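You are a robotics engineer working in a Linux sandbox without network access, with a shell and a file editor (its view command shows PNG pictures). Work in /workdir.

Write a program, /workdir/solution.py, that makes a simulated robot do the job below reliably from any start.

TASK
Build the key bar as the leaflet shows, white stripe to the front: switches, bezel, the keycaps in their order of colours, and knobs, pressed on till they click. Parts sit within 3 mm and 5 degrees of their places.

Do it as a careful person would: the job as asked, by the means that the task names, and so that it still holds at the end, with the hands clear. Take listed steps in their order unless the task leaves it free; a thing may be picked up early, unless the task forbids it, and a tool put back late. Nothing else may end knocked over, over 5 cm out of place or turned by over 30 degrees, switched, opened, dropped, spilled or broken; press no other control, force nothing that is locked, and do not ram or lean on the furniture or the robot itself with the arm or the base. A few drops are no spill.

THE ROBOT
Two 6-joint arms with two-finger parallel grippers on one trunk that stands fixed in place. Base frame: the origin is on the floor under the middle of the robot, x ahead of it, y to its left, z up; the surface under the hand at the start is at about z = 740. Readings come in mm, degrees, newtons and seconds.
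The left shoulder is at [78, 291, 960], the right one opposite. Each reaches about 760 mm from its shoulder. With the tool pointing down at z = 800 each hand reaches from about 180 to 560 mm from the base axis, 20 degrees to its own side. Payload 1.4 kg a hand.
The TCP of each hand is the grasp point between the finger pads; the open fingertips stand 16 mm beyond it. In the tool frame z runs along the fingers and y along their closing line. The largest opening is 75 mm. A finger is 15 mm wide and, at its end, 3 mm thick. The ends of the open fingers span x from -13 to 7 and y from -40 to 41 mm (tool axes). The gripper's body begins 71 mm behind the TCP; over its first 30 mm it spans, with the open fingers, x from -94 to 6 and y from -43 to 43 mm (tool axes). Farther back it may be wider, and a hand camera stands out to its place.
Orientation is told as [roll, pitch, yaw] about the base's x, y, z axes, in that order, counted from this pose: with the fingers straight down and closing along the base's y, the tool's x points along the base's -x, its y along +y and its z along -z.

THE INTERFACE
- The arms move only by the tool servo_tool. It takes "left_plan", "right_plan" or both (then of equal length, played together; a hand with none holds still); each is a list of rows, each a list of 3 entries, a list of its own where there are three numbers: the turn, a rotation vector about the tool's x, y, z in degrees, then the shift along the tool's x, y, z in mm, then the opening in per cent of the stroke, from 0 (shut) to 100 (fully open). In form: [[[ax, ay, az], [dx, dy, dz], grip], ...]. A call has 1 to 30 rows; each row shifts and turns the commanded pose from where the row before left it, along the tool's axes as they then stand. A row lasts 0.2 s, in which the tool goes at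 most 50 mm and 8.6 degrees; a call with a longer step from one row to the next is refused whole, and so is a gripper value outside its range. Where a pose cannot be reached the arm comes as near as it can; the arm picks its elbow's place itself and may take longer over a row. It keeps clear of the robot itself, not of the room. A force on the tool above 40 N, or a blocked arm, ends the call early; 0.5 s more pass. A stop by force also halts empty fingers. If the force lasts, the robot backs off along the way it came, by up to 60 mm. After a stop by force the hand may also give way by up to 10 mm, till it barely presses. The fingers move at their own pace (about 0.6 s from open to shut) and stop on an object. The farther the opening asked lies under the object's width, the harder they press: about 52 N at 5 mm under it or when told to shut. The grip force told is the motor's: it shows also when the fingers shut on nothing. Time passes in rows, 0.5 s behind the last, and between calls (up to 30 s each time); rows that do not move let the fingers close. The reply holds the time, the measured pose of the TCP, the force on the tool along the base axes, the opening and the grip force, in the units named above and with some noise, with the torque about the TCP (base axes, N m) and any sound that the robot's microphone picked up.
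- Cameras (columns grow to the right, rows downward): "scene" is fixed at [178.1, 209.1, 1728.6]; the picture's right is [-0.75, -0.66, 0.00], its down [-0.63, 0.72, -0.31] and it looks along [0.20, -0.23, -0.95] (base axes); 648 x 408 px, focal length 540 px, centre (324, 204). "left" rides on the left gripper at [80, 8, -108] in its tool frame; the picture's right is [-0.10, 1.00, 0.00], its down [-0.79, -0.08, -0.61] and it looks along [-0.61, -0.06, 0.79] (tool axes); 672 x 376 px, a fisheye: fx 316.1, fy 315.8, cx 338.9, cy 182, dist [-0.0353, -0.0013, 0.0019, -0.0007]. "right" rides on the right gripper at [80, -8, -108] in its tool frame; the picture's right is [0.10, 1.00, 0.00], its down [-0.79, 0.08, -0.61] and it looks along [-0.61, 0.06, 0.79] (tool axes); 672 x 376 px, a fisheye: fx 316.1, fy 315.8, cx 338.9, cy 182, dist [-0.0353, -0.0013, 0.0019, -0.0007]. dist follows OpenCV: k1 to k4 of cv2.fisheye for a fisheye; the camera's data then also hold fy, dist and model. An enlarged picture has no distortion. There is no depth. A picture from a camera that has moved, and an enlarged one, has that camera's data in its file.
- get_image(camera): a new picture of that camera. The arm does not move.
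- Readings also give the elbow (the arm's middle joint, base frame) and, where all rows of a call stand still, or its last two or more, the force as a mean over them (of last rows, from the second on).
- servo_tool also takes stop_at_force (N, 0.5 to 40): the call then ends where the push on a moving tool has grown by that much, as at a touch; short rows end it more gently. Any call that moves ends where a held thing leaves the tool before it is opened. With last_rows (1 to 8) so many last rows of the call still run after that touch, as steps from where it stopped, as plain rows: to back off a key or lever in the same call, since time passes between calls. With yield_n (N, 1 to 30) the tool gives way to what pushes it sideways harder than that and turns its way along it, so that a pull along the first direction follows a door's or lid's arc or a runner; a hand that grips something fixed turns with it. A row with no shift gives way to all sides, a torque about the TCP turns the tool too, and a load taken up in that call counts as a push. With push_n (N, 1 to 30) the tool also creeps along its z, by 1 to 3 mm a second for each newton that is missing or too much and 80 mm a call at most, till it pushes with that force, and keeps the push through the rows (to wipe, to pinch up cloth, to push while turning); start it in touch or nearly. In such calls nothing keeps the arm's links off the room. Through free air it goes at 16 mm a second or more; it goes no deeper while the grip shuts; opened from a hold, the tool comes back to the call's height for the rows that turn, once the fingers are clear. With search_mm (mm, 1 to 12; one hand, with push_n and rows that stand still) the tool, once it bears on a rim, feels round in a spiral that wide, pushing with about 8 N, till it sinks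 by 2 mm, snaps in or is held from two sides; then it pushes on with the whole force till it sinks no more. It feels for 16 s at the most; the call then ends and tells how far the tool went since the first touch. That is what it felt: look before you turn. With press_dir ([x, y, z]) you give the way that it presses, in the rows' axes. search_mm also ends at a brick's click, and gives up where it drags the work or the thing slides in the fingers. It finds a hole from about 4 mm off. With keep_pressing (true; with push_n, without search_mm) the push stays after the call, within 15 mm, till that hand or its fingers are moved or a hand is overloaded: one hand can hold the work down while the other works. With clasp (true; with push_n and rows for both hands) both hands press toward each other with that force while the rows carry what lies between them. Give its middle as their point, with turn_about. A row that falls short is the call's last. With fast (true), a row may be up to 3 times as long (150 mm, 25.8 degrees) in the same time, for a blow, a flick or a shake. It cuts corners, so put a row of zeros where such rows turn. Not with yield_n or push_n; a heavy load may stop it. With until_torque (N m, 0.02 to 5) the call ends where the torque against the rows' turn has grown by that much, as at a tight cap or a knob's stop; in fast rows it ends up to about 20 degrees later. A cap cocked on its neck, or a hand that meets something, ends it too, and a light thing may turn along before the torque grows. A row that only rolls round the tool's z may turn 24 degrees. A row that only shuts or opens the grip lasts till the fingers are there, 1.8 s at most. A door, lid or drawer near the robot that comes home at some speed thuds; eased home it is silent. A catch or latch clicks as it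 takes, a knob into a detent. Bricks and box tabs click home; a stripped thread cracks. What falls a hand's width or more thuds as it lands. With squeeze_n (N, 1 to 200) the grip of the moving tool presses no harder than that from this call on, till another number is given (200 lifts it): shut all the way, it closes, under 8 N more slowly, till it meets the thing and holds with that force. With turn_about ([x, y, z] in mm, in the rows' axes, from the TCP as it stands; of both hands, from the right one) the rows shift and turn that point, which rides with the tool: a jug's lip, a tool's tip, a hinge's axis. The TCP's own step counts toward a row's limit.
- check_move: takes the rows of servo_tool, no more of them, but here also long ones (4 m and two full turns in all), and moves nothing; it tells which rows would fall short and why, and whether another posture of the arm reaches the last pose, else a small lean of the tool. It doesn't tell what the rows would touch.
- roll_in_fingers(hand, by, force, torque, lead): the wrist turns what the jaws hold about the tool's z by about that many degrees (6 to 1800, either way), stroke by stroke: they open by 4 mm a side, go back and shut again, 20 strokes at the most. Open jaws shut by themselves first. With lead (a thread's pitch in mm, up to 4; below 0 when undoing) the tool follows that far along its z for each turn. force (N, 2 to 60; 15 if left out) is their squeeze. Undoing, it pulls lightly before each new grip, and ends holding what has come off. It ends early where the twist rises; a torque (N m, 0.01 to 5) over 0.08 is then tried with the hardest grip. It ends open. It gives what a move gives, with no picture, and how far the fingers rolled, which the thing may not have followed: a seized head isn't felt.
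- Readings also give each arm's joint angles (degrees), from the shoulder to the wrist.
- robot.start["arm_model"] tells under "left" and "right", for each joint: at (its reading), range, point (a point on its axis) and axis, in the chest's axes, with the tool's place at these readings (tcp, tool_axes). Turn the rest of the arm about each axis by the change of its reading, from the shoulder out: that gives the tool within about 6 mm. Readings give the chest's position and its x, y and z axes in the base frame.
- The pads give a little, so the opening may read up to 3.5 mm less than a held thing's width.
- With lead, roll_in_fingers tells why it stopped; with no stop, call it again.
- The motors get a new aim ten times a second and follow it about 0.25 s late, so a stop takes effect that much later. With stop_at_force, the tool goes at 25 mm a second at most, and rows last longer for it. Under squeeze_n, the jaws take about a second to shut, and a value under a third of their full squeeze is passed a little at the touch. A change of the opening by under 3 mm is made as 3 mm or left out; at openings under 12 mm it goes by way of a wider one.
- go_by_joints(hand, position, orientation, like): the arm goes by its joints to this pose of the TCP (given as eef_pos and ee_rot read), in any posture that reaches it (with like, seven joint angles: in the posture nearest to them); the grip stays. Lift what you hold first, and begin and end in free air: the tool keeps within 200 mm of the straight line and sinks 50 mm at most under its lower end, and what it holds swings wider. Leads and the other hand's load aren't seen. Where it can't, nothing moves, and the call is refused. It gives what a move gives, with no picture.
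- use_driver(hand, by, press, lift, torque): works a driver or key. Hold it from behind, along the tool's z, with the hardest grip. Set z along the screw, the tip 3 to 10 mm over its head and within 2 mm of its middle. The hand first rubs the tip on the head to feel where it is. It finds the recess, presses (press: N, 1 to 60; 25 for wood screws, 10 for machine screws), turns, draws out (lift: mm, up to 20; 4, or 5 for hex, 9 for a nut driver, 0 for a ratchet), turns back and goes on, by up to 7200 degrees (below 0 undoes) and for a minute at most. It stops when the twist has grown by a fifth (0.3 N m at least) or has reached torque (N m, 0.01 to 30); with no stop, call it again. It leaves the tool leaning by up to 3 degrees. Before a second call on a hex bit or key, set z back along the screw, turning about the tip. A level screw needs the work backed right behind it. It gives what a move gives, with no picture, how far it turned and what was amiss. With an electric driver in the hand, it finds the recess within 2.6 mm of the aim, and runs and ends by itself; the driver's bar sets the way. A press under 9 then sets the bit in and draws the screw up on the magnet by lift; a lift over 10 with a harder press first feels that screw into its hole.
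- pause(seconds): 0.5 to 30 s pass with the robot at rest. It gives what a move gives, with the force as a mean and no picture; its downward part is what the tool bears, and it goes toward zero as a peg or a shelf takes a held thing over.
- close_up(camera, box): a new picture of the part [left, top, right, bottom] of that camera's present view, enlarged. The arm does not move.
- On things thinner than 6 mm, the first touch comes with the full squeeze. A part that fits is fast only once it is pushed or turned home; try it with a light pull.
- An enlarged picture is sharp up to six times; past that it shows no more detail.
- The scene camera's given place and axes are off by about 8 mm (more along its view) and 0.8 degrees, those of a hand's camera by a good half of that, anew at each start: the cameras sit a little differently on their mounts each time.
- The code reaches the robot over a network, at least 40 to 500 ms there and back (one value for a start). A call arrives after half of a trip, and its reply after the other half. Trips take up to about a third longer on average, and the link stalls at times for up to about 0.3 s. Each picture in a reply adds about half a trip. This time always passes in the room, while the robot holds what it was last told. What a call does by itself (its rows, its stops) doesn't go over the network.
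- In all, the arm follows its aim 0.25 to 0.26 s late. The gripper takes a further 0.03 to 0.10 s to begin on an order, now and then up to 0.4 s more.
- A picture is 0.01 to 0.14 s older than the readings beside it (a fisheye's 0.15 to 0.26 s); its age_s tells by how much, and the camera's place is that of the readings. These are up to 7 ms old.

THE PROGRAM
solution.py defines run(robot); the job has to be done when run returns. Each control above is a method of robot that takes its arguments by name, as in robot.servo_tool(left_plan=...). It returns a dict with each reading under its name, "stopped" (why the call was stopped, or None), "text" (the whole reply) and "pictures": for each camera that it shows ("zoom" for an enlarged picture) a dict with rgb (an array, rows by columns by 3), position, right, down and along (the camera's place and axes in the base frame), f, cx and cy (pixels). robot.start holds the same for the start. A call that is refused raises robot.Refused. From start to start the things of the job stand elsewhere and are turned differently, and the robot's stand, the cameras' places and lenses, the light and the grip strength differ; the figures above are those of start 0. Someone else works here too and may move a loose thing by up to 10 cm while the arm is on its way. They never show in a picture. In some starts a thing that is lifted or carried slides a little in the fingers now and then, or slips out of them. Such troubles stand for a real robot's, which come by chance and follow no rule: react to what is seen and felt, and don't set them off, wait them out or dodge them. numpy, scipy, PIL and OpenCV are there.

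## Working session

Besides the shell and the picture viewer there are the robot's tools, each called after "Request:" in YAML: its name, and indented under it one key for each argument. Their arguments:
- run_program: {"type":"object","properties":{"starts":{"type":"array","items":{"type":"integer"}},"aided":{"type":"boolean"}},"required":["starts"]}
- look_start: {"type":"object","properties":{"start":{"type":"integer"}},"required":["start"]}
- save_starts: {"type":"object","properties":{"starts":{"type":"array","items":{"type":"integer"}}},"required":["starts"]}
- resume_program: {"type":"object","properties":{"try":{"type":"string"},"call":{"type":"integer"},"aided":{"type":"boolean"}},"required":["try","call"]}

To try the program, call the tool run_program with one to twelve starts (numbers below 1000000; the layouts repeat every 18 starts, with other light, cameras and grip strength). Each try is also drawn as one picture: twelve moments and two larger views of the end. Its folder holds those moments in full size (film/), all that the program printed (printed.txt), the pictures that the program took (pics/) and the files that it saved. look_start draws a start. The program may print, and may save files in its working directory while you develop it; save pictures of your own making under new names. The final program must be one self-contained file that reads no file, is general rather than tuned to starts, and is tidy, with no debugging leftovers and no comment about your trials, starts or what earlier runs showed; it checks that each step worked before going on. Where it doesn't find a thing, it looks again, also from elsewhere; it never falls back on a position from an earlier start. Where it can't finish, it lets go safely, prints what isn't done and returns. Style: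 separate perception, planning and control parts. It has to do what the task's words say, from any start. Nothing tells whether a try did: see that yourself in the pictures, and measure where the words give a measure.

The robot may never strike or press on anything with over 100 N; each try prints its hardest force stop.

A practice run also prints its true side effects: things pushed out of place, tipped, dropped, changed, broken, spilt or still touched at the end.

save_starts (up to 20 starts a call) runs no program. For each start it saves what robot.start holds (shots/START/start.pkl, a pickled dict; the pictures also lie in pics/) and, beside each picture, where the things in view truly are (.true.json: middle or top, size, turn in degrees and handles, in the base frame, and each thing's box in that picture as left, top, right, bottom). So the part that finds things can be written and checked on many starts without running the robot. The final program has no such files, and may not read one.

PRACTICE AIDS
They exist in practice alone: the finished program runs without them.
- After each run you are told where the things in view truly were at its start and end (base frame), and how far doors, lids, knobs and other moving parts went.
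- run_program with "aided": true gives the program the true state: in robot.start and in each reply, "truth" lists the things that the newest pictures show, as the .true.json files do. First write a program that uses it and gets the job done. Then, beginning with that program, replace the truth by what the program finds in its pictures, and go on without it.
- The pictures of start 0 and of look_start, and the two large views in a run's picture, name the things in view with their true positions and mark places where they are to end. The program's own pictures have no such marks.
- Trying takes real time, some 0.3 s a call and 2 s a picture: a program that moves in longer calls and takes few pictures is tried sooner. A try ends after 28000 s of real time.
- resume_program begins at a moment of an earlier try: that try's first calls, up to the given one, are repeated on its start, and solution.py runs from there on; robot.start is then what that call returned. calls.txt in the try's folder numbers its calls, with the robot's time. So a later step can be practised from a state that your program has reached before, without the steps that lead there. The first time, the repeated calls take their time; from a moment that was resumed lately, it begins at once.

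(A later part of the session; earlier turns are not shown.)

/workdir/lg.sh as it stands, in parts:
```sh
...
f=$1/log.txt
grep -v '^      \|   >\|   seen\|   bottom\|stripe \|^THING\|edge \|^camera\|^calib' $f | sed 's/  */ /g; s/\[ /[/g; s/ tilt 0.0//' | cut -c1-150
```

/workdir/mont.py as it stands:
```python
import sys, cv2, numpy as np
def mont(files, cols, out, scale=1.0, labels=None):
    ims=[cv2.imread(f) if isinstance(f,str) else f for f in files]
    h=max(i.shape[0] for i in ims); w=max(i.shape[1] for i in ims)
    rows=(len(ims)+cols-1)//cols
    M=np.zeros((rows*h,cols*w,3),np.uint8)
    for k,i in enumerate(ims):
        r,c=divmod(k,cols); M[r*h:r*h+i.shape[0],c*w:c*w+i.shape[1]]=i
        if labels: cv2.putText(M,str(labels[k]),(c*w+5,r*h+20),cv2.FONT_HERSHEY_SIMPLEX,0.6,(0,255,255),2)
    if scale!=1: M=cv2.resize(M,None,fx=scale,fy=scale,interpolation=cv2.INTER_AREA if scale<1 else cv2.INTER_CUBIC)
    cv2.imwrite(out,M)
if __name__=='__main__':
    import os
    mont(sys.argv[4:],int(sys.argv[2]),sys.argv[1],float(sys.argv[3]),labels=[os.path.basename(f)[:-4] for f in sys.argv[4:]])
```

Request:
run_program:
  starts: [84,85,79,82,77,1005,1003,1008,87,90,94,105]

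```text
start 84: the program ran to its end; ended at 725 s after 569 calls; force stops 0; side effects: none; picture: runs/054_start84/film.png
truly, at the start (base frame, mm): key bar case middle [499.0, -40.0, 758.0], turned 49.0 degrees; wooden bezel middle [675.0, 41.0, 756.0], turned -95.0 degrees; key switch middle [450.0, 158.0, 755.0], turned -74.0 degrees; key switch middle [459.0, 123.0, 755.0], turned -74.0 degrees; key switch middle [469.0, 89.0, 755.0], turned -74.0 degrees; key switch middle [486.0, 168.0, 755.0], turned -74.0 degrees; key switch middle [496.0, 134.0, 755.0], turned -74.0 degrees; key switch middle [506.0, 99.0, 755.0], turned -74.0 degrees; red keycap middle [464.0, -170.0, 746.0], turned 127.0 degrees; orange keycap middle [630.0, -210.0, 746.0], turned 120.0 degrees; yellow keycap middle [627.0, -261.0, 746.0], turned -102.0 degrees; green keycap middle [616.0, -319.0, 746.0], turned -92.0 degrees; blue keycap middle [537.0, -280.0, 746.0], turned -108.0 degrees; white keycap middle [496.0, -292.0, 746.0], turned -52.0 degrees; black volume knob middle [586.0, -257.0, 748.0], turned -84.0 degrees; black volume knob middle [507.0, -180.0, 748.0], turned -88.0 degrees
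truly, at the end (base frame, mm): key bar case middle [394.0, 4.0, 758.0], turned -90.0 degrees; wooden bezel middle [394.0, 4.0, 763.0], turned -90.0 degrees; key switch middle [394.0, 52.0, 763.0], turned -90.0 degrees; key switch middle [394.0, 33.0, 763.0], turned -90.0 degrees; key switch middle [394.0, 14.0, 763.0], turned -90.0 degrees; key switch middle [394.0, -44.0, 763.0], turned -90.0 degrees; red keycap middle [394.0, 52.0, 773.0], turned -90.0 degrees; orange keycap middle [394.0, 33.0, 773.0], turned 90.0 degrees; yellow keycap middle [394.0, 14.0, 773.0], turned 0.0 degrees; green keycap middle [394.0, -6.0, 773.0], turned 0.0 degrees; blue keycap middle [394.0, -25.0, 773.0], turned -90.0 degrees; white keycap middle [394.0, -44.0, 773.0], turned 90.0 degrees; black volume knob middle [394.0, -76.0, 775.0], turned 107.0 degrees; black volume knob middle [394.0, 84.0, 775.0], turned -155.0 degrees; black thumb nut middle [436.0, 395.0, 747.0], turned -90.0 degrees; black thumb nut middle [436.0, 445.0, 747.0], turned -90.0 degrees
Setback: the knob is not where it was.
The key bar is built.

start 85: the program ran to its end; ended at 1127 s after 677 calls; force stops 0; side effects: none; picture: runs/054_start85/film.png
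truly, at the start (base frame, mm): key bar case middle [451.0, 96.0, 758.0], turned -96.0 degrees; wooden bezel middle [610.0, 143.0, 756.0], turned -68.0 degrees; key switch middle [393.0, 313.0, 755.0], turned -81.0 degrees; key switch middle [399.0, 278.0, 755.0], turned -81.0 degrees; key switch middle [414.0, 211.0, 748.0], turned -92.0 degrees; key switch middle [430.0, 319.0, 755.0], turned -81.0 degrees; key switch middle [436.0, 284.0, 755.0], turned -81.0 degrees; key switch middle [442.0, 248.0, 755.0], turned -81.0 degrees; red keycap middle [523.0, -82.0, 746.0], turned -116.0 degrees; orange keycap middle [562.0, -159.0, 746.0], turned 120.0 degrees; yellow keycap middle [459.0, -60.0, 746.0], turned -80.0 degrees; green keycap middle [464.0, -132.0, 746.0], turned -87.0 degrees; blue keycap middle [349.0, -4.0, 746.0], turned -84.0 degrees; white keycap middle [518.0, -183.0, 746.0], turned -88.0 degrees; black volume knob middle [569.0, -66.0, 748.0], turned -118.0 degrees; black volume knob middle [656.0, -74.0, 748.0], turned -82.0 degrees
truly, at the end (base frame, mm): key bar case middle [395.0, 11.0, 758.0], turned -90.0 degrees; wooden bezel middle [395.0, 11.0, 763.0], turned -90.0 degrees; key switch middle [395.0, 1.0, 763.0], turned -90.0 degrees; key switch middle [395.0, 40.0, 763.0], turned -90.0 degrees; key switch middle [395.0, -37.0, 763.0], turned 90.0 degrees; key switch middle [395.0, -18.0, 763.0], turned -90.0 degrees; key switch middle [395.0, 59.0, 763.0], turned -91.0 degrees; key switch middle [395.0, 20.0, 763.0], turned -91.0 degrees; red keycap middle [395.0, 59.0, 773.0], turned 0.0 degrees; orange keycap middle [395.0, 40.0, 773.0], turned 91.0 degrees; yellow keycap middle [395.0, 20.0, 773.0], turned -90.0 degrees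; green keycap middle [395.0, 1.0, 773.0], turned 0.0 degrees; blue keycap middle [395.0, -18.0, 773.0], turned 0.0 degrees; white keycap middle [395.0, -37.0, 773.0], turned -90.0 degrees; black volume knob middle [395.0, 91.0, 775.0], turned 112.0 degrees; black volume knob middle [395.0, -69.0, 775.0], turned 79.0 degrees
Setback: the case is not where it was.
Setback: the left arm stopped in row 5 (left hand): the held thing left the tool; the commanded pose is now the measured one.
The key bar is built.

start 79: the program ran to its end; ended at 742 s after 556 calls; force stops 0; side effects: none; picture: runs/054_start79/film.png
truly, at the start (base frame, mm): key bar case middle [324.0, 235.0, 758.0], turned -91.0 degrees; wooden bezel middle [555.0, 299.0, 756.0], turned -96.0 degrees; key switch middle [423.0, 344.0, 755.0], turned -100.0 degrees; key switch middle [417.0, 308.0, 755.0], turned -100.0 degrees; key switch middle [396.0, 242.0, 748.0], turned -3.0 degrees; key switch middle [460.0, 337.0, 755.0], turned -100.0 degrees; key switch middle [454.0, 302.0, 755.0], turned -100.0 degrees; key switch middle [448.0, 266.0, 755.0], turned -100.0 degrees; red keycap middle [481.0, 34.0, 746.0], turned -82.0 degrees; orange keycap middle [561.0, -37.0, 746.0], turned -82.0 degrees; yellow keycap middle [512.0, -46.0, 746.0], turned -65.0 degrees; green keycap middle [529.0, 20.0, 746.0], turned -125.0 degrees; blue keycap middle [314.0, 38.0, 746.0], turned 27.0 degrees; white keycap middle [442.0, -157.0, 746.0], turned -108.0 degrees; black volume knob middle [418.0, 37.0, 748.0], turned -75.0 degrees; black volume knob middle [640.0, -91.0, 748.0], turned -103.0 degrees
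truly, at the end (base frame, mm): key bar case middle [323.0, 235.0, 758.0], turned -91.0 degrees; wooden bezel middle [323.0, 235.0, 763.0], turned -91.0 degrees; key switch middle [324.0, 264.0, 763.0], turned 179.0 degrees; key switch middle [324.0, 283.0, 763.0], turned 89.0 degrees; key switch middle [322.0, 188.0, 763.0], turned -1.0 degrees; key switch middle [323.0, 226.0, 763.0], turned 179.0 degrees; key switch middle [323.0, 245.0, 763.0], turned 180.0 degrees; key switch middle [323.0, 207.0, 763.0], turned 179.0 degrees; red keycap middle [324.0, 283.0, 773.0], turned -91.0 degrees; orange keycap middle [324.0, 264.0, 773.0], turned 89.0 degrees; yellow keycap middle [323.0, 245.0, 773.0], turned 89.0 degrees; green keycap middle [323.0, 226.0, 773.0], turned 89.0 degrees; blue keycap middle [323.0, 207.0, 773.0], turned -92.0 degrees; white keycap middle [322.0, 188.0, 773.0], turned 88.0 degrees; black volume knob middle [325.0, 315.0, 775.0], turned -148.0 degrees; black volume knob middle [322.0, 155.0, 775.0], turned 151.0 degrees
Setback: the switch cannot be set down as planned.
The key bar is built.

start 82: the program ran to its end; ended at 761 s after 562 calls; force stops 0; side effects: none; picture: runs/054_start82/film.png
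truly, at the start (base frame, mm): key bar case middle [475.0, 155.0, 758.0], turned 159.0 degrees; wooden bezel middle [660.0, 362.0, 756.0], turned -96.0 degrees; key switch middle [548.0, 429.0, 755.0], turned -125.0 degrees; key switch middle [528.0, 400.0, 755.0], turned -125.0 degrees; key switch middle [507.0, 370.0, 755.0], turned -125.0 degrees; key switch middle [579.0, 408.0, 755.0], turned -125.0 degrees; key switch middle [559.0, 378.0, 755.0], turned -125.0 degrees; key switch middle [539.0, 348.0, 755.0], turned -125.0 degrees; red keycap middle [505.0, 33.0, 746.0], turned -69.0 degrees; orange keycap middle [586.0, -48.0, 746.0], turned -127.0 degrees; yellow keycap middle [409.0, 53.0, 746.0], turned -73.0 degrees; green keycap middle [528.0, -42.0, 746.0], turned -87.0 degrees; blue keycap middle [465.0, -28.0, 746.0], turned -72.0 degrees; white keycap middle [382.0, -3.0, 746.0], turned 97.0 degrees; black volume knob middle [631.0, 13.0, 748.0], turned -83.0 degrees; black volume knob middle [640.0, -80.0, 748.0], turned -113.0 degrees
truly, at the end (base frame, mm): key bar case middle [403.0, 204.0, 758.0], turned -91.0 degrees; wooden bezel middle [403.0, 204.0, 763.0], turned -90.0 degrees; key switch middle [403.0, 176.0, 763.0], turned 180.0 degrees; key switch middle [403.0, 233.0, 763.0], turned 180.0 degrees; key switch middle [404.0, 252.0, 763.0], turned 179.0 degrees; red keycap middle [404.0, 252.0, 773.0], turned 179.0 degrees; orange keycap middle [403.0, 233.0, 773.0], turned -90.0 degrees; yellow keycap middle [403.0, 214.0, 773.0], turned 179.0 degrees; green keycap middle [403.0, 195.0, 773.0], turned -92.0 degrees; blue keycap middle [403.0, 176.0, 773.0], turned 179.0 degrees; white keycap middle [403.0, 157.0, 773.0], turned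 -1.0 degrees; black volume knob middle [404.0, 284.0, 775.0], turned -148.0 degrees; black volume knob middle [403.0, 124.0, 775.0], turned 159.0 degrees; hard disk middle [526.0, -486.0, 804.0], turned -90.0 degrees; hard disk middle [526.0, -524.0, 804.0], turned -90.0 degrees; black thumb nut middle [436.0, 595.0, 747.0], turned -90.0 degrees
The key bar is built.

start 77: the program ran to its end; ended at 836 s after 624 calls; force stops 0; side effects: none; picture: runs/054_start77/film.png
truly, at the start (base frame, mm): key bar case middle [525.0, 18.0, 758.0], turned -107.0 degrees; wooden bezel middle [660.0, 197.0, 756.0], turned -97.0 degrees; key switch middle [479.0, 253.0, 755.0], turned -91.0 degrees; key switch middle [478.0, 217.0, 755.0], turned -91.0 degrees; key switch middle [477.0, 181.0, 755.0], turned -91.0 degrees; key switch middle [517.0, 253.0, 755.0], turned -91.0 degrees; key switch middle [516.0, 217.0, 755.0], turned -91.0 degrees; key switch middle [512.0, 150.0, 748.0], turned 67.0 degrees; red keycap middle [374.0, -76.0, 746.0], turned -100.0 degrees; orange keycap middle [588.0, -198.0, 746.0], turned -96.0 degrees; yellow keycap middle [389.0, -27.0, 746.0], turned -65.0 degrees; green keycap middle [396.0, -136.0, 746.0], turned -65.0 degrees; blue keycap middle [494.0, -128.0, 746.0], turned -116.0 degrees; white keycap middle [530.0, -223.0, 746.0], turned -134.0 degrees; black volume knob middle [637.0, -67.0, 748.0], turned -94.0 degrees; black volume knob middle [576.0, -246.0, 748.0], turned -66.0 degrees
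truly, at the end (base frame, mm): key bar case middle [395.0, 42.0, 758.0], turned -88.0 degrees; wooden bezel middle [395.0, 43.0, 763.0], turned -89.0 degrees; key switch middle [395.0, 52.0, 763.0], turned -88.0 degrees; key switch middle [395.0, 33.0, 763.0], turned -89.0 degrees; key switch middle [394.0, 90.0, 763.0], turned -178.0 degrees; key switch middle [394.0, 71.0, 763.0], turned -88.0 degrees; key switch middle [396.0, 14.0, 763.0], turned -88.0 degrees; key switch middle [396.0, -5.0, 763.0], turned -89.0 degrees; red keycap middle [394.0, 90.0, 773.0], turned -179.0 degrees; orange keycap middle [394.0, 71.0, 773.0], turned 2.0 degrees; yellow keycap middle [395.0, 52.0, 773.0], turned 91.0 degrees; green keycap middle [395.0, 33.0, 773.0], turned 92.0 degrees; blue keycap middle [396.0, 14.0, 773.0], turned 2.0 degrees; white keycap middle [396.0, -5.0, 773.0], turned 4.0 degrees; black volume knob middle [397.0, -38.0, 775.0], turned -43.0 degrees; black volume knob middle [393.0, 122.0, 775.0], turned 129.0 degrees
Setback: the yellow keycap is not where it was.
The key bar is built.

start 1005: the program ran to its end; ended at 634 s after 487 calls; force stops 0; side effects: none; picture: runs/054_start1005/film.png
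truly, at the start (base frame, mm): key bar case middle [525.0, -119.0, 758.0], turned -90.0 degrees; wooden bezel middle [523.0, 247.0, 756.0], turned -78.0 degrees; key switch middle [375.0, 319.0, 755.0], turned -102.0 degrees; key switch middle [368.0, 284.0, 755.0], turned -102.0 degrees; key switch middle [360.0, 249.0, 755.0], turned -102.0 degrees; key switch middle [412.0, 311.0, 755.0], turned -102.0 degrees; key switch middle [405.0, 276.0, 755.0], turned -102.0 degrees; key switch middle [397.0, 241.0, 755.0], turned -102.0 degrees; red keycap middle [274.0, -110.0, 746.0], turned -72.0 degrees; orange keycap middle [331.0, -177.0, 746.0], turned -81.0 degrees; yellow keycap middle [274.0, -27.0, 746.0], turned -95.0 degrees; green keycap middle [365.0, -43.0, 746.0], turned -63.0 degrees; blue keycap middle [382.0, -163.0, 746.0], turned -89.0 degrees; white keycap middle [441.0, -266.0, 746.0], turned -93.0 degrees; black volume knob middle [448.0, -73.0, 748.0], turned -69.0 degrees; black volume knob middle [450.0, -162.0, 748.0], turned 144.0 degrees
truly, at the end (base frame, mm): key bar case middle [369.0, -11.0, 758.0], turned -90.0 degrees; wooden bezel middle [369.0, -11.0, 763.0], turned -90.0 degrees; key switch middle [369.0, -1.0, 763.0], turned 180.0 degrees; key switch middle [369.0, -20.0, 763.0], turned 179.0 degrees; key switch middle [369.0, 18.0, 763.0], turned -91.0 degrees; key switch middle [369.0, -39.0, 763.0], turned 179.0 degrees; key switch middle [369.0, -58.0, 763.0], turned -91.0 degrees; key switch middle [369.0, 37.0, 763.0], turned -90.0 degrees; red keycap middle [369.0, 37.0, 773.0], turned -90.0 degrees; orange keycap middle [369.0, 18.0, 773.0], turned 1.0 degrees; yellow keycap middle [369.0, -1.0, 773.0], turned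 -89.0 degrees; green keycap middle [369.0, -20.0, 773.0], turned 90.0 degrees; blue keycap middle [369.0, -39.0, 773.0], turned 0.0 degrees; white keycap middle [369.0, -58.0, 773.0], turned 90.0 degrees; black volume knob middle [369.0, 69.0, 775.0], turned -64.0 degrees; black volume knob middle [369.0, -91.0, 775.0], turned -50.0 degrees
The key bar is built.

start 1003: the program ran to its end; ended at 1097 s after 614 calls; force stops 0; side effects: none; picture: runs/054_start1003/film.png
truly, at the start (base frame, mm): key bar case middle [451.0, 96.0, 758.0], turned -96.0 degrees; wooden bezel middle [610.0, 143.0, 756.0], turned -68.0 degrees; key switch middle [393.0, 313.0, 755.0], turned -81.0 degrees; key switch middle [399.0, 278.0, 755.0], turned -81.0 degrees; key switch middle [414.0, 211.0, 748.0], turned -92.0 degrees; key switch middle [430.0, 319.0, 755.0], turned -81.0 degrees; key switch middle [436.0, 284.0, 755.0], turned -81.0 degrees; key switch middle [442.0, 248.0, 755.0], turned -81.0 degrees; red keycap middle [523.0, -82.0, 746.0], turned -116.0 degrees; orange keycap middle [562.0, -159.0, 746.0], turned 120.0 degrees; yellow keycap middle [459.0, -60.0, 746.0], turned -80.0 degrees; green keycap middle [464.0, -132.0, 746.0], turned -87.0 degrees; blue keycap middle [349.0, -4.0, 746.0], turned -84.0 degrees; white keycap middle [518.0, -183.0, 746.0], turned -88.0 degrees; black volume knob middle [569.0, -66.0, 748.0], turned -118.0 degrees; black volume knob middle [656.0, -74.0, 748.0], turned -82.0 degrees
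truly, at the end (base frame, mm): key bar case middle [397.0, 10.0, 758.0], turned -90.0 degrees; wooden bezel middle [397.0, 10.0, 763.0], turned -90.0 degrees; key switch middle [397.0, 1.0, 763.0], turned 180.0 degrees; key switch middle [397.0, 58.0, 763.0], turned -90.0 degrees; key switch middle [397.0, -37.0, 763.0], turned 90.0 degrees; key switch middle [397.0, -18.0, 763.0], turned -90.0 degrees; key switch middle [397.0, 39.0, 763.0], turned -90.0 degrees; key switch middle [397.0, 20.0, 763.0], turned -90.0 degrees; red keycap middle [397.0, 58.0, 773.0], turned 0.0 degrees; orange keycap middle [397.0, 39.0, 773.0], turned 90.0 degrees; yellow keycap middle [397.0, 20.0, 773.0], turned -90.0 degrees; green keycap middle [397.0, 1.0, 773.0], turned 0.0 degrees; blue keycap middle [397.0, -18.0, 773.0], turned 90.0 degrees; white keycap middle [397.0, -37.0, 773.0], turned -90.0 degrees; black volume knob middle [397.0, 90.0, 775.0], turned -150.0 degrees; black volume knob middle [397.0, -70.0, 775.0], turned 68.0 degrees
Setback: the knob is not where it was.
The key bar is built.

start 1008: the program ran to its end; ended at 691 s after 495 calls; force stops 0; side effects: none; picture: runs/054_start1008/film.png
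truly, at the start (base frame, mm): key bar case middle [389.0, 25.0, 758.0], turned -47.0 degrees; wooden bezel middle [574.0, 166.0, 756.0], turned -97.0 degrees; key switch middle [377.0, 280.0, 755.0], turned -116.0 degrees; key switch middle [361.0, 248.0, 755.0], turned -116.0 degrees; key switch middle [346.0, 216.0, 755.0], turned -116.0 degrees; key switch middle [411.0, 264.0, 755.0], turned -116.0 degrees; key switch middle [395.0, 232.0, 755.0], turned -116.0 degrees; key switch middle [380.0, 199.0, 755.0], turned -116.0 degrees; red keycap middle [464.0, -169.0, 746.0], turned -122.0 degrees; orange keycap middle [317.0, -228.0, 746.0], turned 87.0 degrees; yellow keycap middle [536.0, -155.0, 746.0], turned -117.0 degrees; green keycap middle [425.0, -92.0, 746.0], turned -96.0 degrees; blue keycap middle [330.0, -147.0, 746.0], turned -76.0 degrees; white keycap middle [381.0, -238.0, 746.0], turned -57.0 degrees; black volume knob middle [597.0, -71.0, 748.0], turned -78.0 degrees; black volume knob middle [581.0, -190.0, 748.0], turned -119.0 degrees
truly, at the end (base frame, mm): key bar case middle [366.0, 12.0, 758.0], turned -89.0 degrees; wooden bezel middle [366.0, 12.0, 763.0], turned -89.0 degrees; key switch middle [366.0, 2.0, 763.0], turned -179.0 degrees; key switch middle [365.0, 40.0, 763.0], turned -179.0 degrees; key switch middle [366.0, -17.0, 763.0], turned -179.0 degrees; key switch middle [366.0, -36.0, 763.0], turned -179.0 degrees; key switch middle [366.0, 21.0, 763.0], turned -179.0 degrees; key switch middle [365.0, 59.0, 763.0], turned -179.0 degrees; red keycap middle [365.0, 59.0, 773.0], turned 1.0 degrees; orange keycap middle [365.0, 40.0, 773.0], turned -180.0 degrees; yellow keycap middle [366.0, 21.0, 773.0], turned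 -89.0 degrees; green keycap middle [366.0, 2.0, 773.0], turned 2.0 degrees; blue keycap middle [366.0, -17.0, 773.0], turned 1.0 degrees; white keycap middle [366.0, -36.0, 773.0], turned 91.0 degrees; black volume knob middle [367.0, -68.0, 775.0], turned 52.0 degrees; black volume knob middle [365.0, 92.0, 775.0], turned -122.0 degrees
The key bar is built.

start 87: the program ran to its end; ended at 759 s after 509 calls; force stops 0; side effects: none; picture: runs/054_start87/film.png
truly, at the start (base frame, mm): key bar case middle [525.0, -119.0, 758.0], turned -90.0 degrees; wooden bezel middle [523.0, 247.0, 756.0], turned -78.0 degrees; key switch middle [375.0, 319.0, 755.0], turned -102.0 degrees; key switch middle [368.0, 284.0, 755.0], turned -102.0 degrees; key switch middle [360.0, 249.0, 755.0], turned -102.0 degrees; key switch middle [412.0, 311.0, 755.0], turned -102.0 degrees; key switch middle [405.0, 276.0, 755.0], turned -102.0 degrees; key switch middle [397.0, 241.0, 755.0], turned -102.0 degrees; red keycap middle [274.0, -110.0, 746.0], turned -72.0 degrees; orange keycap middle [331.0, -177.0, 746.0], turned -81.0 degrees; yellow keycap middle [274.0, -27.0, 746.0], turned -95.0 degrees; green keycap middle [365.0, -43.0, 746.0], turned -63.0 degrees; blue keycap middle [382.0, -163.0, 746.0], turned -89.0 degrees; white keycap middle [441.0, -266.0, 746.0], turned -93.0 degrees; black volume knob middle [448.0, -73.0, 748.0], turned -69.0 degrees; black volume knob middle [450.0, -162.0, 748.0], turned 144.0 degrees
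truly, at the end (base frame, mm): key bar case middle [370.0, -7.0, 758.0], turned -91.0 degrees; wooden bezel middle [369.0, -7.0, 763.0], turned -91.0 degrees; key switch middle [369.0, -16.0, 763.0], turned 179.0 degrees; key switch middle [369.0, -35.0, 763.0], turned 179.0 degrees; key switch middle [370.0, 22.0, 763.0], turned -90.0 degrees; key switch middle [370.0, 3.0, 763.0], turned 179.0 degrees; key switch middle [369.0, -54.0, 763.0], turned 179.0 degrees; key switch middle [370.0, 41.0, 763.0], turned -90.0 degrees; red keycap middle [370.0, 41.0, 773.0], turned -1.0 degrees; orange keycap middle [370.0, 22.0, 773.0], turned 0.0 degrees; yellow keycap middle [370.0, 3.0, 773.0], turned -90.0 degrees; green keycap middle [369.0, -16.0, 773.0], turned 90.0 degrees; blue keycap middle [369.0, -35.0, 773.0], turned 0.0 degrees; white keycap middle [369.0, -54.0, 773.0], turned 89.0 degrees; black volume knob middle [369.0, -87.0, 775.0], turned 82.0 degrees; black volume knob middle [370.0, 73.0, 775.0], turned -156.0 degrees
Setback: the red keycap has slid too far up between the fingers.
The key bar is built.

start 90: the program ran to its end; ended at 834 s after 502 calls; force stops 0; side effects: none; picture: runs/054_start90/film.png
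truly, at the start (base frame, mm): key bar case middle [389.0, 25.0, 758.0], turned -47.0 degrees; wooden bezel middle [574.0, 166.0, 756.0], turned -97.0 degrees; key switch middle [377.0, 280.0, 755.0], turned -116.0 degrees; key switch middle [361.0, 248.0, 755.0], turned -116.0 degrees; key switch middle [346.0, 216.0, 755.0], turned -116.0 degrees; key switch middle [411.0, 264.0, 755.0], turned -116.0 degrees; key switch middle [395.0, 232.0, 755.0], turned -116.0 degrees; key switch middle [380.0, 199.0, 755.0], turned -116.0 degrees; red keycap middle [464.0, -169.0, 746.0], turned -122.0 degrees; orange keycap middle [317.0, -228.0, 746.0], turned 87.0 degrees; yellow keycap middle [536.0, -155.0, 746.0], turned -117.0 degrees; green keycap middle [425.0, -92.0, 746.0], turned -96.0 degrees; blue keycap middle [330.0, -147.0, 746.0], turned -76.0 degrees; white keycap middle [381.0, -238.0, 746.0], turned -57.0 degrees; black volume knob middle [597.0, -71.0, 748.0], turned -78.0 degrees; black volume knob middle [581.0, -190.0, 748.0], turned -119.0 degrees
truly, at the end (base frame, mm): key bar case middle [366.0, 11.0, 758.0], turned -89.0 degrees; wooden bezel middle [365.0, 12.0, 763.0], turned -89.0 degrees; key switch middle [365.0, 40.0, 763.0], turned -179.0 degrees; key switch middle [365.0, 59.0, 763.0], turned -179.0 degrees; key switch middle [365.0, 21.0, 763.0], turned -180.0 degrees; key switch middle [366.0, -17.0, 763.0], turned -180.0 degrees; key switch middle [366.0, 2.0, 763.0], turned 90.0 degrees; key switch middle [366.0, -36.0, 763.0], turned -179.0 degrees; red keycap middle [365.0, 59.0, 773.0], turned 0.0 degrees; orange keycap middle [365.0, 40.0, 773.0], turned -179.0 degrees; yellow keycap middle [365.0, 21.0, 773.0], turned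 1.0 degrees; green keycap middle [366.0, 2.0, 773.0], turned 1.0 degrees; blue keycap middle [366.0, -17.0, 773.0], turned 1.0 degrees; white keycap middle [366.0, -36.0, 773.0], turned 91.0 degrees; black volume knob middle [366.0, -69.0, 775.0], turned 164.0 degrees; black volume knob middle [365.0, 91.0, 775.0], turned -123.0 degrees
The key bar is built.

start 94: the program ran to its end; ended at 1007 s after 584 calls; force stops 0; side effects: none; picture: runs/054_start94/film.png
truly, at the start (base frame, mm): key bar case middle [445.0, 63.0, 758.0], turned -59.0 degrees; wooden bezel middle [573.0, 211.0, 756.0], turned -99.0 degrees; key switch middle [344.0, 305.0, 755.0], turned -69.0 degrees; key switch middle [357.0, 271.0, 755.0], turned -69.0 degrees; key switch middle [370.0, 238.0, 755.0], turned -69.0 degrees; key switch middle [379.0, 319.0, 755.0], turned -69.0 degrees; key switch middle [392.0, 285.0, 755.0], turned -69.0 degrees; key switch middle [405.0, 252.0, 755.0], turned -69.0 degrees; red keycap middle [481.0, -174.0, 746.0], turned -81.0 degrees; orange keycap middle [422.0, -205.0, 746.0], turned -107.0 degrees; yellow keycap middle [470.0, -94.0, 746.0], turned -63.0 degrees; green keycap middle [407.0, -155.0, 746.0], turned -125.0 degrees; blue keycap middle [298.0, 54.0, 746.0], turned -164.0 degrees; white keycap middle [360.0, -117.0, 746.0], turned -79.0 degrees; black volume knob middle [571.0, -72.0, 748.0], turned -85.0 degrees; black volume knob middle [559.0, -126.0, 748.0], turned -98.0 degrees
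truly, at the end (base frame, mm): key bar case middle [368.0, 35.0, 758.0], turned -89.0 degrees; wooden bezel middle [368.0, 35.0, 763.0], turned -89.0 degrees; key switch middle [368.0, 25.0, 763.0], turned -89.0 degrees; key switch middle [368.0, 44.0, 763.0], turned -90.0 degrees; key switch middle [369.0, -13.0, 763.0], turned -89.0 degrees; key switch middle [368.0, 6.0, 763.0], turned -90.0 degrees; key switch middle [368.0, 64.0, 763.0], turned -89.0 degrees; red keycap middle [368.0, 83.0, 773.0], turned 1.0 degrees; orange keycap middle [368.0, 64.0, 773.0], turned 1.0 degrees; yellow keycap middle [380.0, 33.0, 773.0], turned 90.0 degrees; green keycap middle [407.0, -155.0, 746.0], turned -125.0 degrees; blue keycap middle [298.0, 54.0, 746.0], turned -164.0 degrees; white keycap middle [360.0, -117.0, 746.0], turned -79.0 degrees; black volume knob middle [571.0, -72.0, 748.0], turned -85.0 degrees; black volume knob middle [559.0, -126.0, 748.0], turned -98.0 degrees; hard disk middle [426.0, -536.0, 804.0], turned -90.0 degrees
Setback: the right arm stopped in row 29 (right hand): the held thing left the tool; the commanded pose is now the measured one.
Setback: the yellow keycap is not on its seat.
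Setback: the yellow keycap cannot be set down as planned.
Setback: the yellow keycap has slid too far up between the fingers.
Setback: the yellow keycap is not where it was.
Not done: yellow keycap, green keycap, blue keycap, white keycap, knob, knob

start 105: the program ran to its end; ended at 621 s after 480 calls; force stops 0; side effects: none; picture: runs/054_start105/film.png
truly, at the start (base frame, mm): key bar case middle [525.0, -119.0, 758.0], turned -90.0 degrees; wooden bezel middle [523.0, 247.0, 756.0], turned -78.0 degrees; key switch middle [375.0, 319.0, 755.0], turned -102.0 degrees; key switch middle [368.0, 284.0, 755.0], turned -102.0 degrees; key switch middle [360.0, 249.0, 755.0], turned -102.0 degrees; key switch middle [412.0, 311.0, 755.0], turned -102.0 degrees; key switch middle [405.0, 276.0, 755.0], turned -102.0 degrees; key switch middle [397.0, 241.0, 755.0], turned -102.0 degrees; red keycap middle [274.0, -110.0, 746.0], turned -72.0 degrees; orange keycap middle [331.0, -177.0, 746.0], turned -81.0 degrees; yellow keycap middle [274.0, -27.0, 746.0], turned -95.0 degrees; green keycap middle [365.0, -43.0, 746.0], turned -63.0 degrees; blue keycap middle [382.0, -163.0, 746.0], turned -89.0 degrees; white keycap middle [441.0, -266.0, 746.0], turned -93.0 degrees; black volume knob middle [448.0, -73.0, 748.0], turned -69.0 degrees; black volume knob middle [450.0, -162.0, 748.0], turned 144.0 degrees
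truly, at the end (base frame, mm): key bar case middle [367.0, -5.0, 758.0], turned -90.0 degrees; wooden bezel middle [367.0, -4.0, 763.0], turned -90.0 degrees; key switch middle [367.0, 5.0, 763.0], turned 179.0 degrees; key switch middle [367.0, -33.0, 763.0], turned -91.0 degrees; key switch middle [367.0, -14.0, 763.0], turned -90.0 degrees; key switch middle [367.0, 24.0, 763.0], turned 179.0 degrees; key switch middle [367.0, -52.0, 763.0], turned -91.0 degrees; key switch middle [367.0, 43.0, 763.0], turned -90.0 degrees; red keycap middle [367.0, 43.0, 773.0], turned -90.0 degrees; orange keycap middle [367.0, 24.0, 773.0], turned 0.0 degrees; yellow keycap middle [367.0, 5.0, 773.0], turned -90.0 degrees; green keycap middle [367.0, -14.0, 773.0], turned -90.0 degrees; blue keycap middle [367.0, -33.0, 773.0], turned 0.0 degrees; white keycap middle [367.0, -52.0, 773.0], turned 90.0 degrees; black volume knob middle [367.0, 75.0, 775.0], turned -54.0 degrees; black volume knob middle [366.0, -85.0, 775.0], turned -52.0 degrees
The key bar is built.
```

```bash
cd /workdir && awk '/^SEAT 9/{f=1} f' runs/054_start94/log.txt | grep -v '   seen\|   bottom\|stripe \|edge \|^camera\|^calib\|_view\|_seen\|rivals\|trim\|THING [^yc]' | grep -v '^      .* n[0-9]* .*w [0-9.]* $' | sed 's/  */ /g; s/\[ /[/g; s/ tilt 0.0//' | cut -c1-170 | head -190
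```

```text
SEAT 9 yellow keycap 488.9
PLAN 0.5 last [367.87 39.59 767.1 ] yaw 90.0 tilt 0.6
TAKE yellow keycap [473.87 -98.44 740. ] yaw -64.0 right x 0 tilt 0 joints [21.33 57.62 73.21 50.34 89.76 85.29]
 located yellow keycap [-0.31 0.32 -0.42 -0.33 -0.24 0.22] 1.0 80
 > 216_locate
 located yellow keycap [-0.39 1.33 0.17 0.34 0.14 0.15] 1.0 85
 > 217_locate
 pick miss [0.6 -2.02 0.08 -0.1 -0.55 -0.65]
 hoist short 4.3
 held [-0.24 -0.02 -0.23 -0.54 -0.44 0.38] 0.98 49 
 > 218_held
 511.4 r n29 [365. 48.6 821.5] F [-1. -1. -0.] w 0.0 ['stopped in row 29 (right hand): the held thing left the tool; the commanded pose is now the measured one']
SETBACK the right arm stopped in row 29 (right hand): the held thing left the tool; the commanded pose is now the measured one
THING yellow keycap [468.99 47.78 740. ] yaw -136.4 740.0
THING case [370.72 34.53 760. ] yaw -89.6 740.0
work spot [370.72 34.53 760. ] yaw -89.6 5.3 stay 5.3
SEAT 9 yellow keycap 584.8
 located case [-1. -5.9 1.42 0.13 -0.29 -0.63] 0.78 680
 > 254_locate
 hue yellow keycap 0.3 0 9
 inspect yellow keycap [0.36 -1.5 3.29 -0. 0.09 -0.19] 0.0 0 bar 0.92
 > 255_inspect
PLAN 0.0 last [369.73 38.14 768.04] yaw 89.8 tilt 0.3
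TAKE yellow keycap [468.99 47.78 740. ] yaw -136.4 left x 0 tilt 0 joints [27.55 65.04 57.66 58.2 89.97 71.14]
 hue yellow keycap 0.59 27 27
 located yellow keycap [1.7 -1.12 -6. 0.64 -0.93 -4.43] 0.59 47
 > 256_locate
 hue yellow keycap 0.74 27 27
 located yellow keycap [-1.46 -1.62 3.4 0.84 0.76 0.65] 0.74 63
 > 257_locate
 pick miss [1.6 2.19 1.33 -0.15 -0.12 -0.76]
 hue yellow keycap 0.75 27 27
 located yellow keycap [-1.44 -0.55 0.33 1.14 0.87 0.71] 0.75 64
 > 258_locate
 pick miss [2.76 1.23 1.03 -0.17 -0.25 -0.77]
 hue yellow keycap 0.79 27 27
 located yellow keycap [0.47 -0.65 0.61 0.33 0.32 0.18] 0.79 68
 > 259_locate
 pick miss [0.51 1.06 0.67 -0.27 -0.43 -0.16]
 hoist short 2.7
 held [0.11 0.23 -0.17 -0.88 0.38 0.09] 0.85 40 
 > 260_held
 located case [0.08 0.84 0.81 0.13 -0.31 -0.14] 0.81 716
 > 261_locate
 held [0.21 0.37 -0.12 -0.09 0.14 0.07] 0.86 41 
 > 262_held
 bar 0.91 454 SIGHT [0.19 -2.8 37.96 -1.91 0.59 0.21] F 0.4
 > 263_sight
 held [0.34 0. 0.15 -1.49 -0.02 1.42] 0.86 23 
 > 264_held
 bar 0.91 398 SIGHT [0.57 -0.86 1.91 1.56 -0.3 1.3 ] F 5.2
 > 265_sight
 held [0.35 0.06 0.15 -1.18 -0.08 1.33] 0.83 24 
 > 266_held
 bar 0.9 401 SIGHT [0.47 -0.91 2.03 1.26 -0.19 1.24] F 2.1
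 > 267_sight
 aim [-0.25 0. ]
 held [0.31 -0.19 0.03 -0.38 0.1 -0.57] 0.83 22 
 > 268_held
 bar 0.9 380 SIGHT [0.76 0.36 1.79 -0.22 0.14 -2.14] F 5.6
 > 269_sight
 held [-0.6 0.48 0.57 -1.04 -0.65 2.15] 0.86 20 
 > 270_held
 bar 0.78 315 SIGHT [0.94 -0.26 -1.05 1.43 0.99 0.57] F 3.5
 > 271_sight
 hue yellow keycap 0.28 9 9
 inspect yellow keycap [0.25 -1.31 3.33 -0.42 0.07 0.22] 0.28 17 bar 0.86
 > 272_inspect
 located case [1.89 -0.54 1.53 0.03 -0.57 -0.06] 0.65 593
 > 273_locate
 hue yellow keycap 0.32 9 9
 inspect yellow keycap [0.39 -1.66 3.18 -1.06 0.21 -0.1 ] 0.32 19 bar 0.79
 > 274_inspect
SETBACK the yellow keycap is not on its seat
THING yellow keycap [367.64 41.44 788.18] yaw -79.2 tilt 165.8 773.0302836442246
THING case [371.74 32.19 760. ] yaw -89.6 740.0
work spot [371.74 32.19 760. ] yaw -89.6 8.5 stay 8.5
SEAT 9 yellow keycap 776.0
 located case [-1.83 -3.54 2.06 0.21 -0.73 -0.82] 0.82 567
 > 316_locate
 hue yellow keycap 0.3 9 9
 inspect yellow keycap [0.44 -1.62 3.11 -1. 0.17 0.04] 0.3 18 bar 0.81
 > 317_inspect
PLAN 13.9 stage [471.29 47.7 749.37] yaw 60.0 tilt 95.0
TAKE yellow keycap [367.64 41.44 788.18] yaw -79.2 tilt 165.8 left x 0 tilt 40 joints [32.39 26.92 122.71 2.15 61.12 -40.86]
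 hue yellow keycap 0.71 21 21
 located yellow keycap [0.72 2.61 0.28 -7.52 -3.35 -8.46] 0.71 39
 > 318_locate
 hue yellow keycap 0.8 14 14
 located yellow keycap [-0.45 -1.45 -2.02 -7.92 -1.7 -0.23] 0.8 38
 > 319_locate
 pick miss [-0.91 4.54 0.58 0.1 0.24 -1.71]
 hue yellow keycap 0.7 15 16
 located yellow keycap [-1.02 -3.77 -0.95 -0.92 -0.03 -0.88] 0.7 34
 > 320_locate
 pick miss [1.61 3.89 0.9 -0.3 -0.04 0.47]
 hue yellow keycap 0.71 17 17
 located yellow keycap [-0.05 -2.44 -0.56 0.28 -0.15 1.54] 0.71 35
 > 321_locate
 pick miss [0.45 2.67 0.7 -0.3 0.11 -1.52]
 hoist short 0.3
 held [-4.16 0.07 3.82 2.18 -4.9 2.41] 0.64 42 SLID
 > 322_held
SETBACK the yellow keycap cannot be set down as planned
 held [-0.5 -0.07 0.22 -1.9 -0.2 -2.01] 0.55 36 
 > 323_held
 held [-0.56 -0.06 0.2 -1.97 -0.17 -1.87] 0.55 36 
 > 324_held
 set down [-2.3 0.3 -2.89 0.25 0.05 0.02] 0.3
 touch down [-2.39 0.11 -3.11 0.32 -0.06 -0.03] 1.7
 hue yellow keycap 0.72 27 27
 located yellow keycap [1.45 9.1 1.8 5.26 -3.22 0.04] 0.72 54
 > 325_locate
THING yellow keycap [471.56 73.5 740. ] yaw -14.6 740.0
THING case [373.57 28.77 760. ] yaw -90.0 740.0
work spot [373.57 28.77 760. ] yaw -90.0 5.3 stay 5.3
SEAT 9 yellow keycap 918.6
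 located case [-3.64 0.18 1.81 0.06 -0.56 -0.3 ] 0.81 729
 > 364_locate
 hue yellow keycap 0.25 0 9
 inspect yellow keycap [0.34 -1.54 3.67 -0.4 0.09 -0.25] 0.0 0 bar 0.87
 > 365_inspect
PLAN 0.0 last [369.92 38.47 768.42] yaw -0.3 tilt 0.6
TAKE yellow keycap [471.56 73.5 740. ] yaw -14.6 left x 0 tilt 0 joints [34.82 62.16 63.35 55.35 89.86 -69.75]
 hue yellow keycap 0.78 27 27
 located yellow keycap [-4.33 2.92 2.3 -1.96 -2.62 0.62] 0.78 63
 > 366_locate
 hue yellow keycap 0.62 27 27
 located yellow keycap [0.29 -0.18 4.09 -0.28 -0.15 -0.45] 0.62 55
 > 367_locate
 pick miss [-1.29 0.01 -6.3 -0.06 -0.01 0.49]
 hue yellow keycap 0.63 27 27
 located yellow keycap [0. 0.64 0.53 0.01 0.68 -0.18] 0.63 55
 > 368_locate
 pick miss [-1.57 -0.14 -2.58 -0.06 -0.01 0.65]
 hue yellow keycap 0.64 27 27
 located yellow keycap [0.16 -0.73 -3.19 -1.58 -1.87 0.28] 0.64 54
 > 369_locate
 pick miss [-0.13 0.41 2.03 -0.09 -0.13 -0.44]
 hue yellow keycap 0.73 27 27
 located yellow keycap [-0.59 -1.27 -1.09 -1.11 -0.44 1.34] 0.73 61
 > 370_locate
 pick miss [0.12 1.3 1.2 -0.06 -0.03 -1.74]
 hoist short 3.8
 held [0.4 -1.02 -0.47 -1.63 0.48 2.26] 0.74 31 
 > 371_held
 located case [-1.74 1.38 0.48 0.31 -0.25 -0.1 ] 0.83 708
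 > 372_locate
 held [-0.11 -0.72 -0.05 -0.4 0.38 2.48] 0.75 31 
 > 373_held
 bar 0.9 412 SIGHT [0.7 -0.3 36.92 -0.22 1.25 0.34] F -0.4
 > 374_sight
 held [-0.03 -0.36 0.3 0.49 0.3 2.85] 0.7 16 
 > 375_held
 bar 0.92 371 SIGHT [-0.74 -1.56 5.52 0.43 1.21 0.04] F 6.6
 > 376_sight
 farther 1.29
 aim [0. 0.]
 held [1.57 0.8 5.26 -13.95 0.02 2.57] 0.89 28 SLID
 > 377_held
 bar 0.95 353 SIGHT [-1.77 -0.63 10.63 0.01 -14.1 -0.87] F 6.6
 > 378_sight
 aim [0. 0.]
 held [0.07 0.2 0.12 0.76 -0.42 0.17] 0.8 42 
 > 379_held
 bar 0.87 413 SIGHT [2.29 3.75 10.46 0.46 0.28 0.36] F 5.9
 > 380_sight
 aim [0. 0.]
SETBACK the yellow keycap has slid too far up between the fingers
 979.7 l n22 [382.7 24.4 792.7] F [2. -2. 1.] w 17.5 ["stopped in row 16 (left hand): the force on the tool changed by as much as was asked; the commanded pose now lies o
work spot [368.31 32.27 761.27] yaw -90.5 tilt 1.4 6.6 stay 6.6
SEAT 9 yellow keycap 982.7
 located case [3.57 -2.54 1.02 -0.17 -0.22 0.44] 0.7 643
 > 381_locate
 hue yellow keycap 0.01 0 9
 inspect yellow keycap [0.07 -0.19 0.33 0.02 0.03 0.28] 0.0 0 bar 0.81
 > 382_inspect
PLAN 0.8 last [371.71 39.25 768.9 ] yaw -0.1 tilt 1.6
TAKE yellow keycap [382.68 26.1 847.12] yaw -0.1 tilt 5.3 left x 0 tilt 0 joints [45.38 46.81 66.76 67.25 89.7 -44.95]
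 hue yellow keycap 0.49 0 27
 located yellow keycap [0.42 6.44 -5.35 -0.62 1.65 0.64] 0.0 0
 > 383_locate
 hue yellow keycap 0.5 0 27
 located yellow keycap [1.14 16.08 14.29 0.01 0.48 0.58] 0.0 0
 > 384_locate
SETBACK the yellow keycap is not where it was
```

```bash
cd /workdir && R=runs/054_start94; python3 mont.py view/a.png 4 0.56 $R/217_locate.jpg $R/256_locate.jpg $R/259_locate.jpg $R/260_held.jpg $R/265_sight.jpg $R/271_sight.jpg $R/272_inspect.jpg $R/318_locate.jpg $R/322_held.jpg $R/325_locate.jpg $R/370_locate.jpg $R/378_sight.jpg
```

```text
(no output)
```

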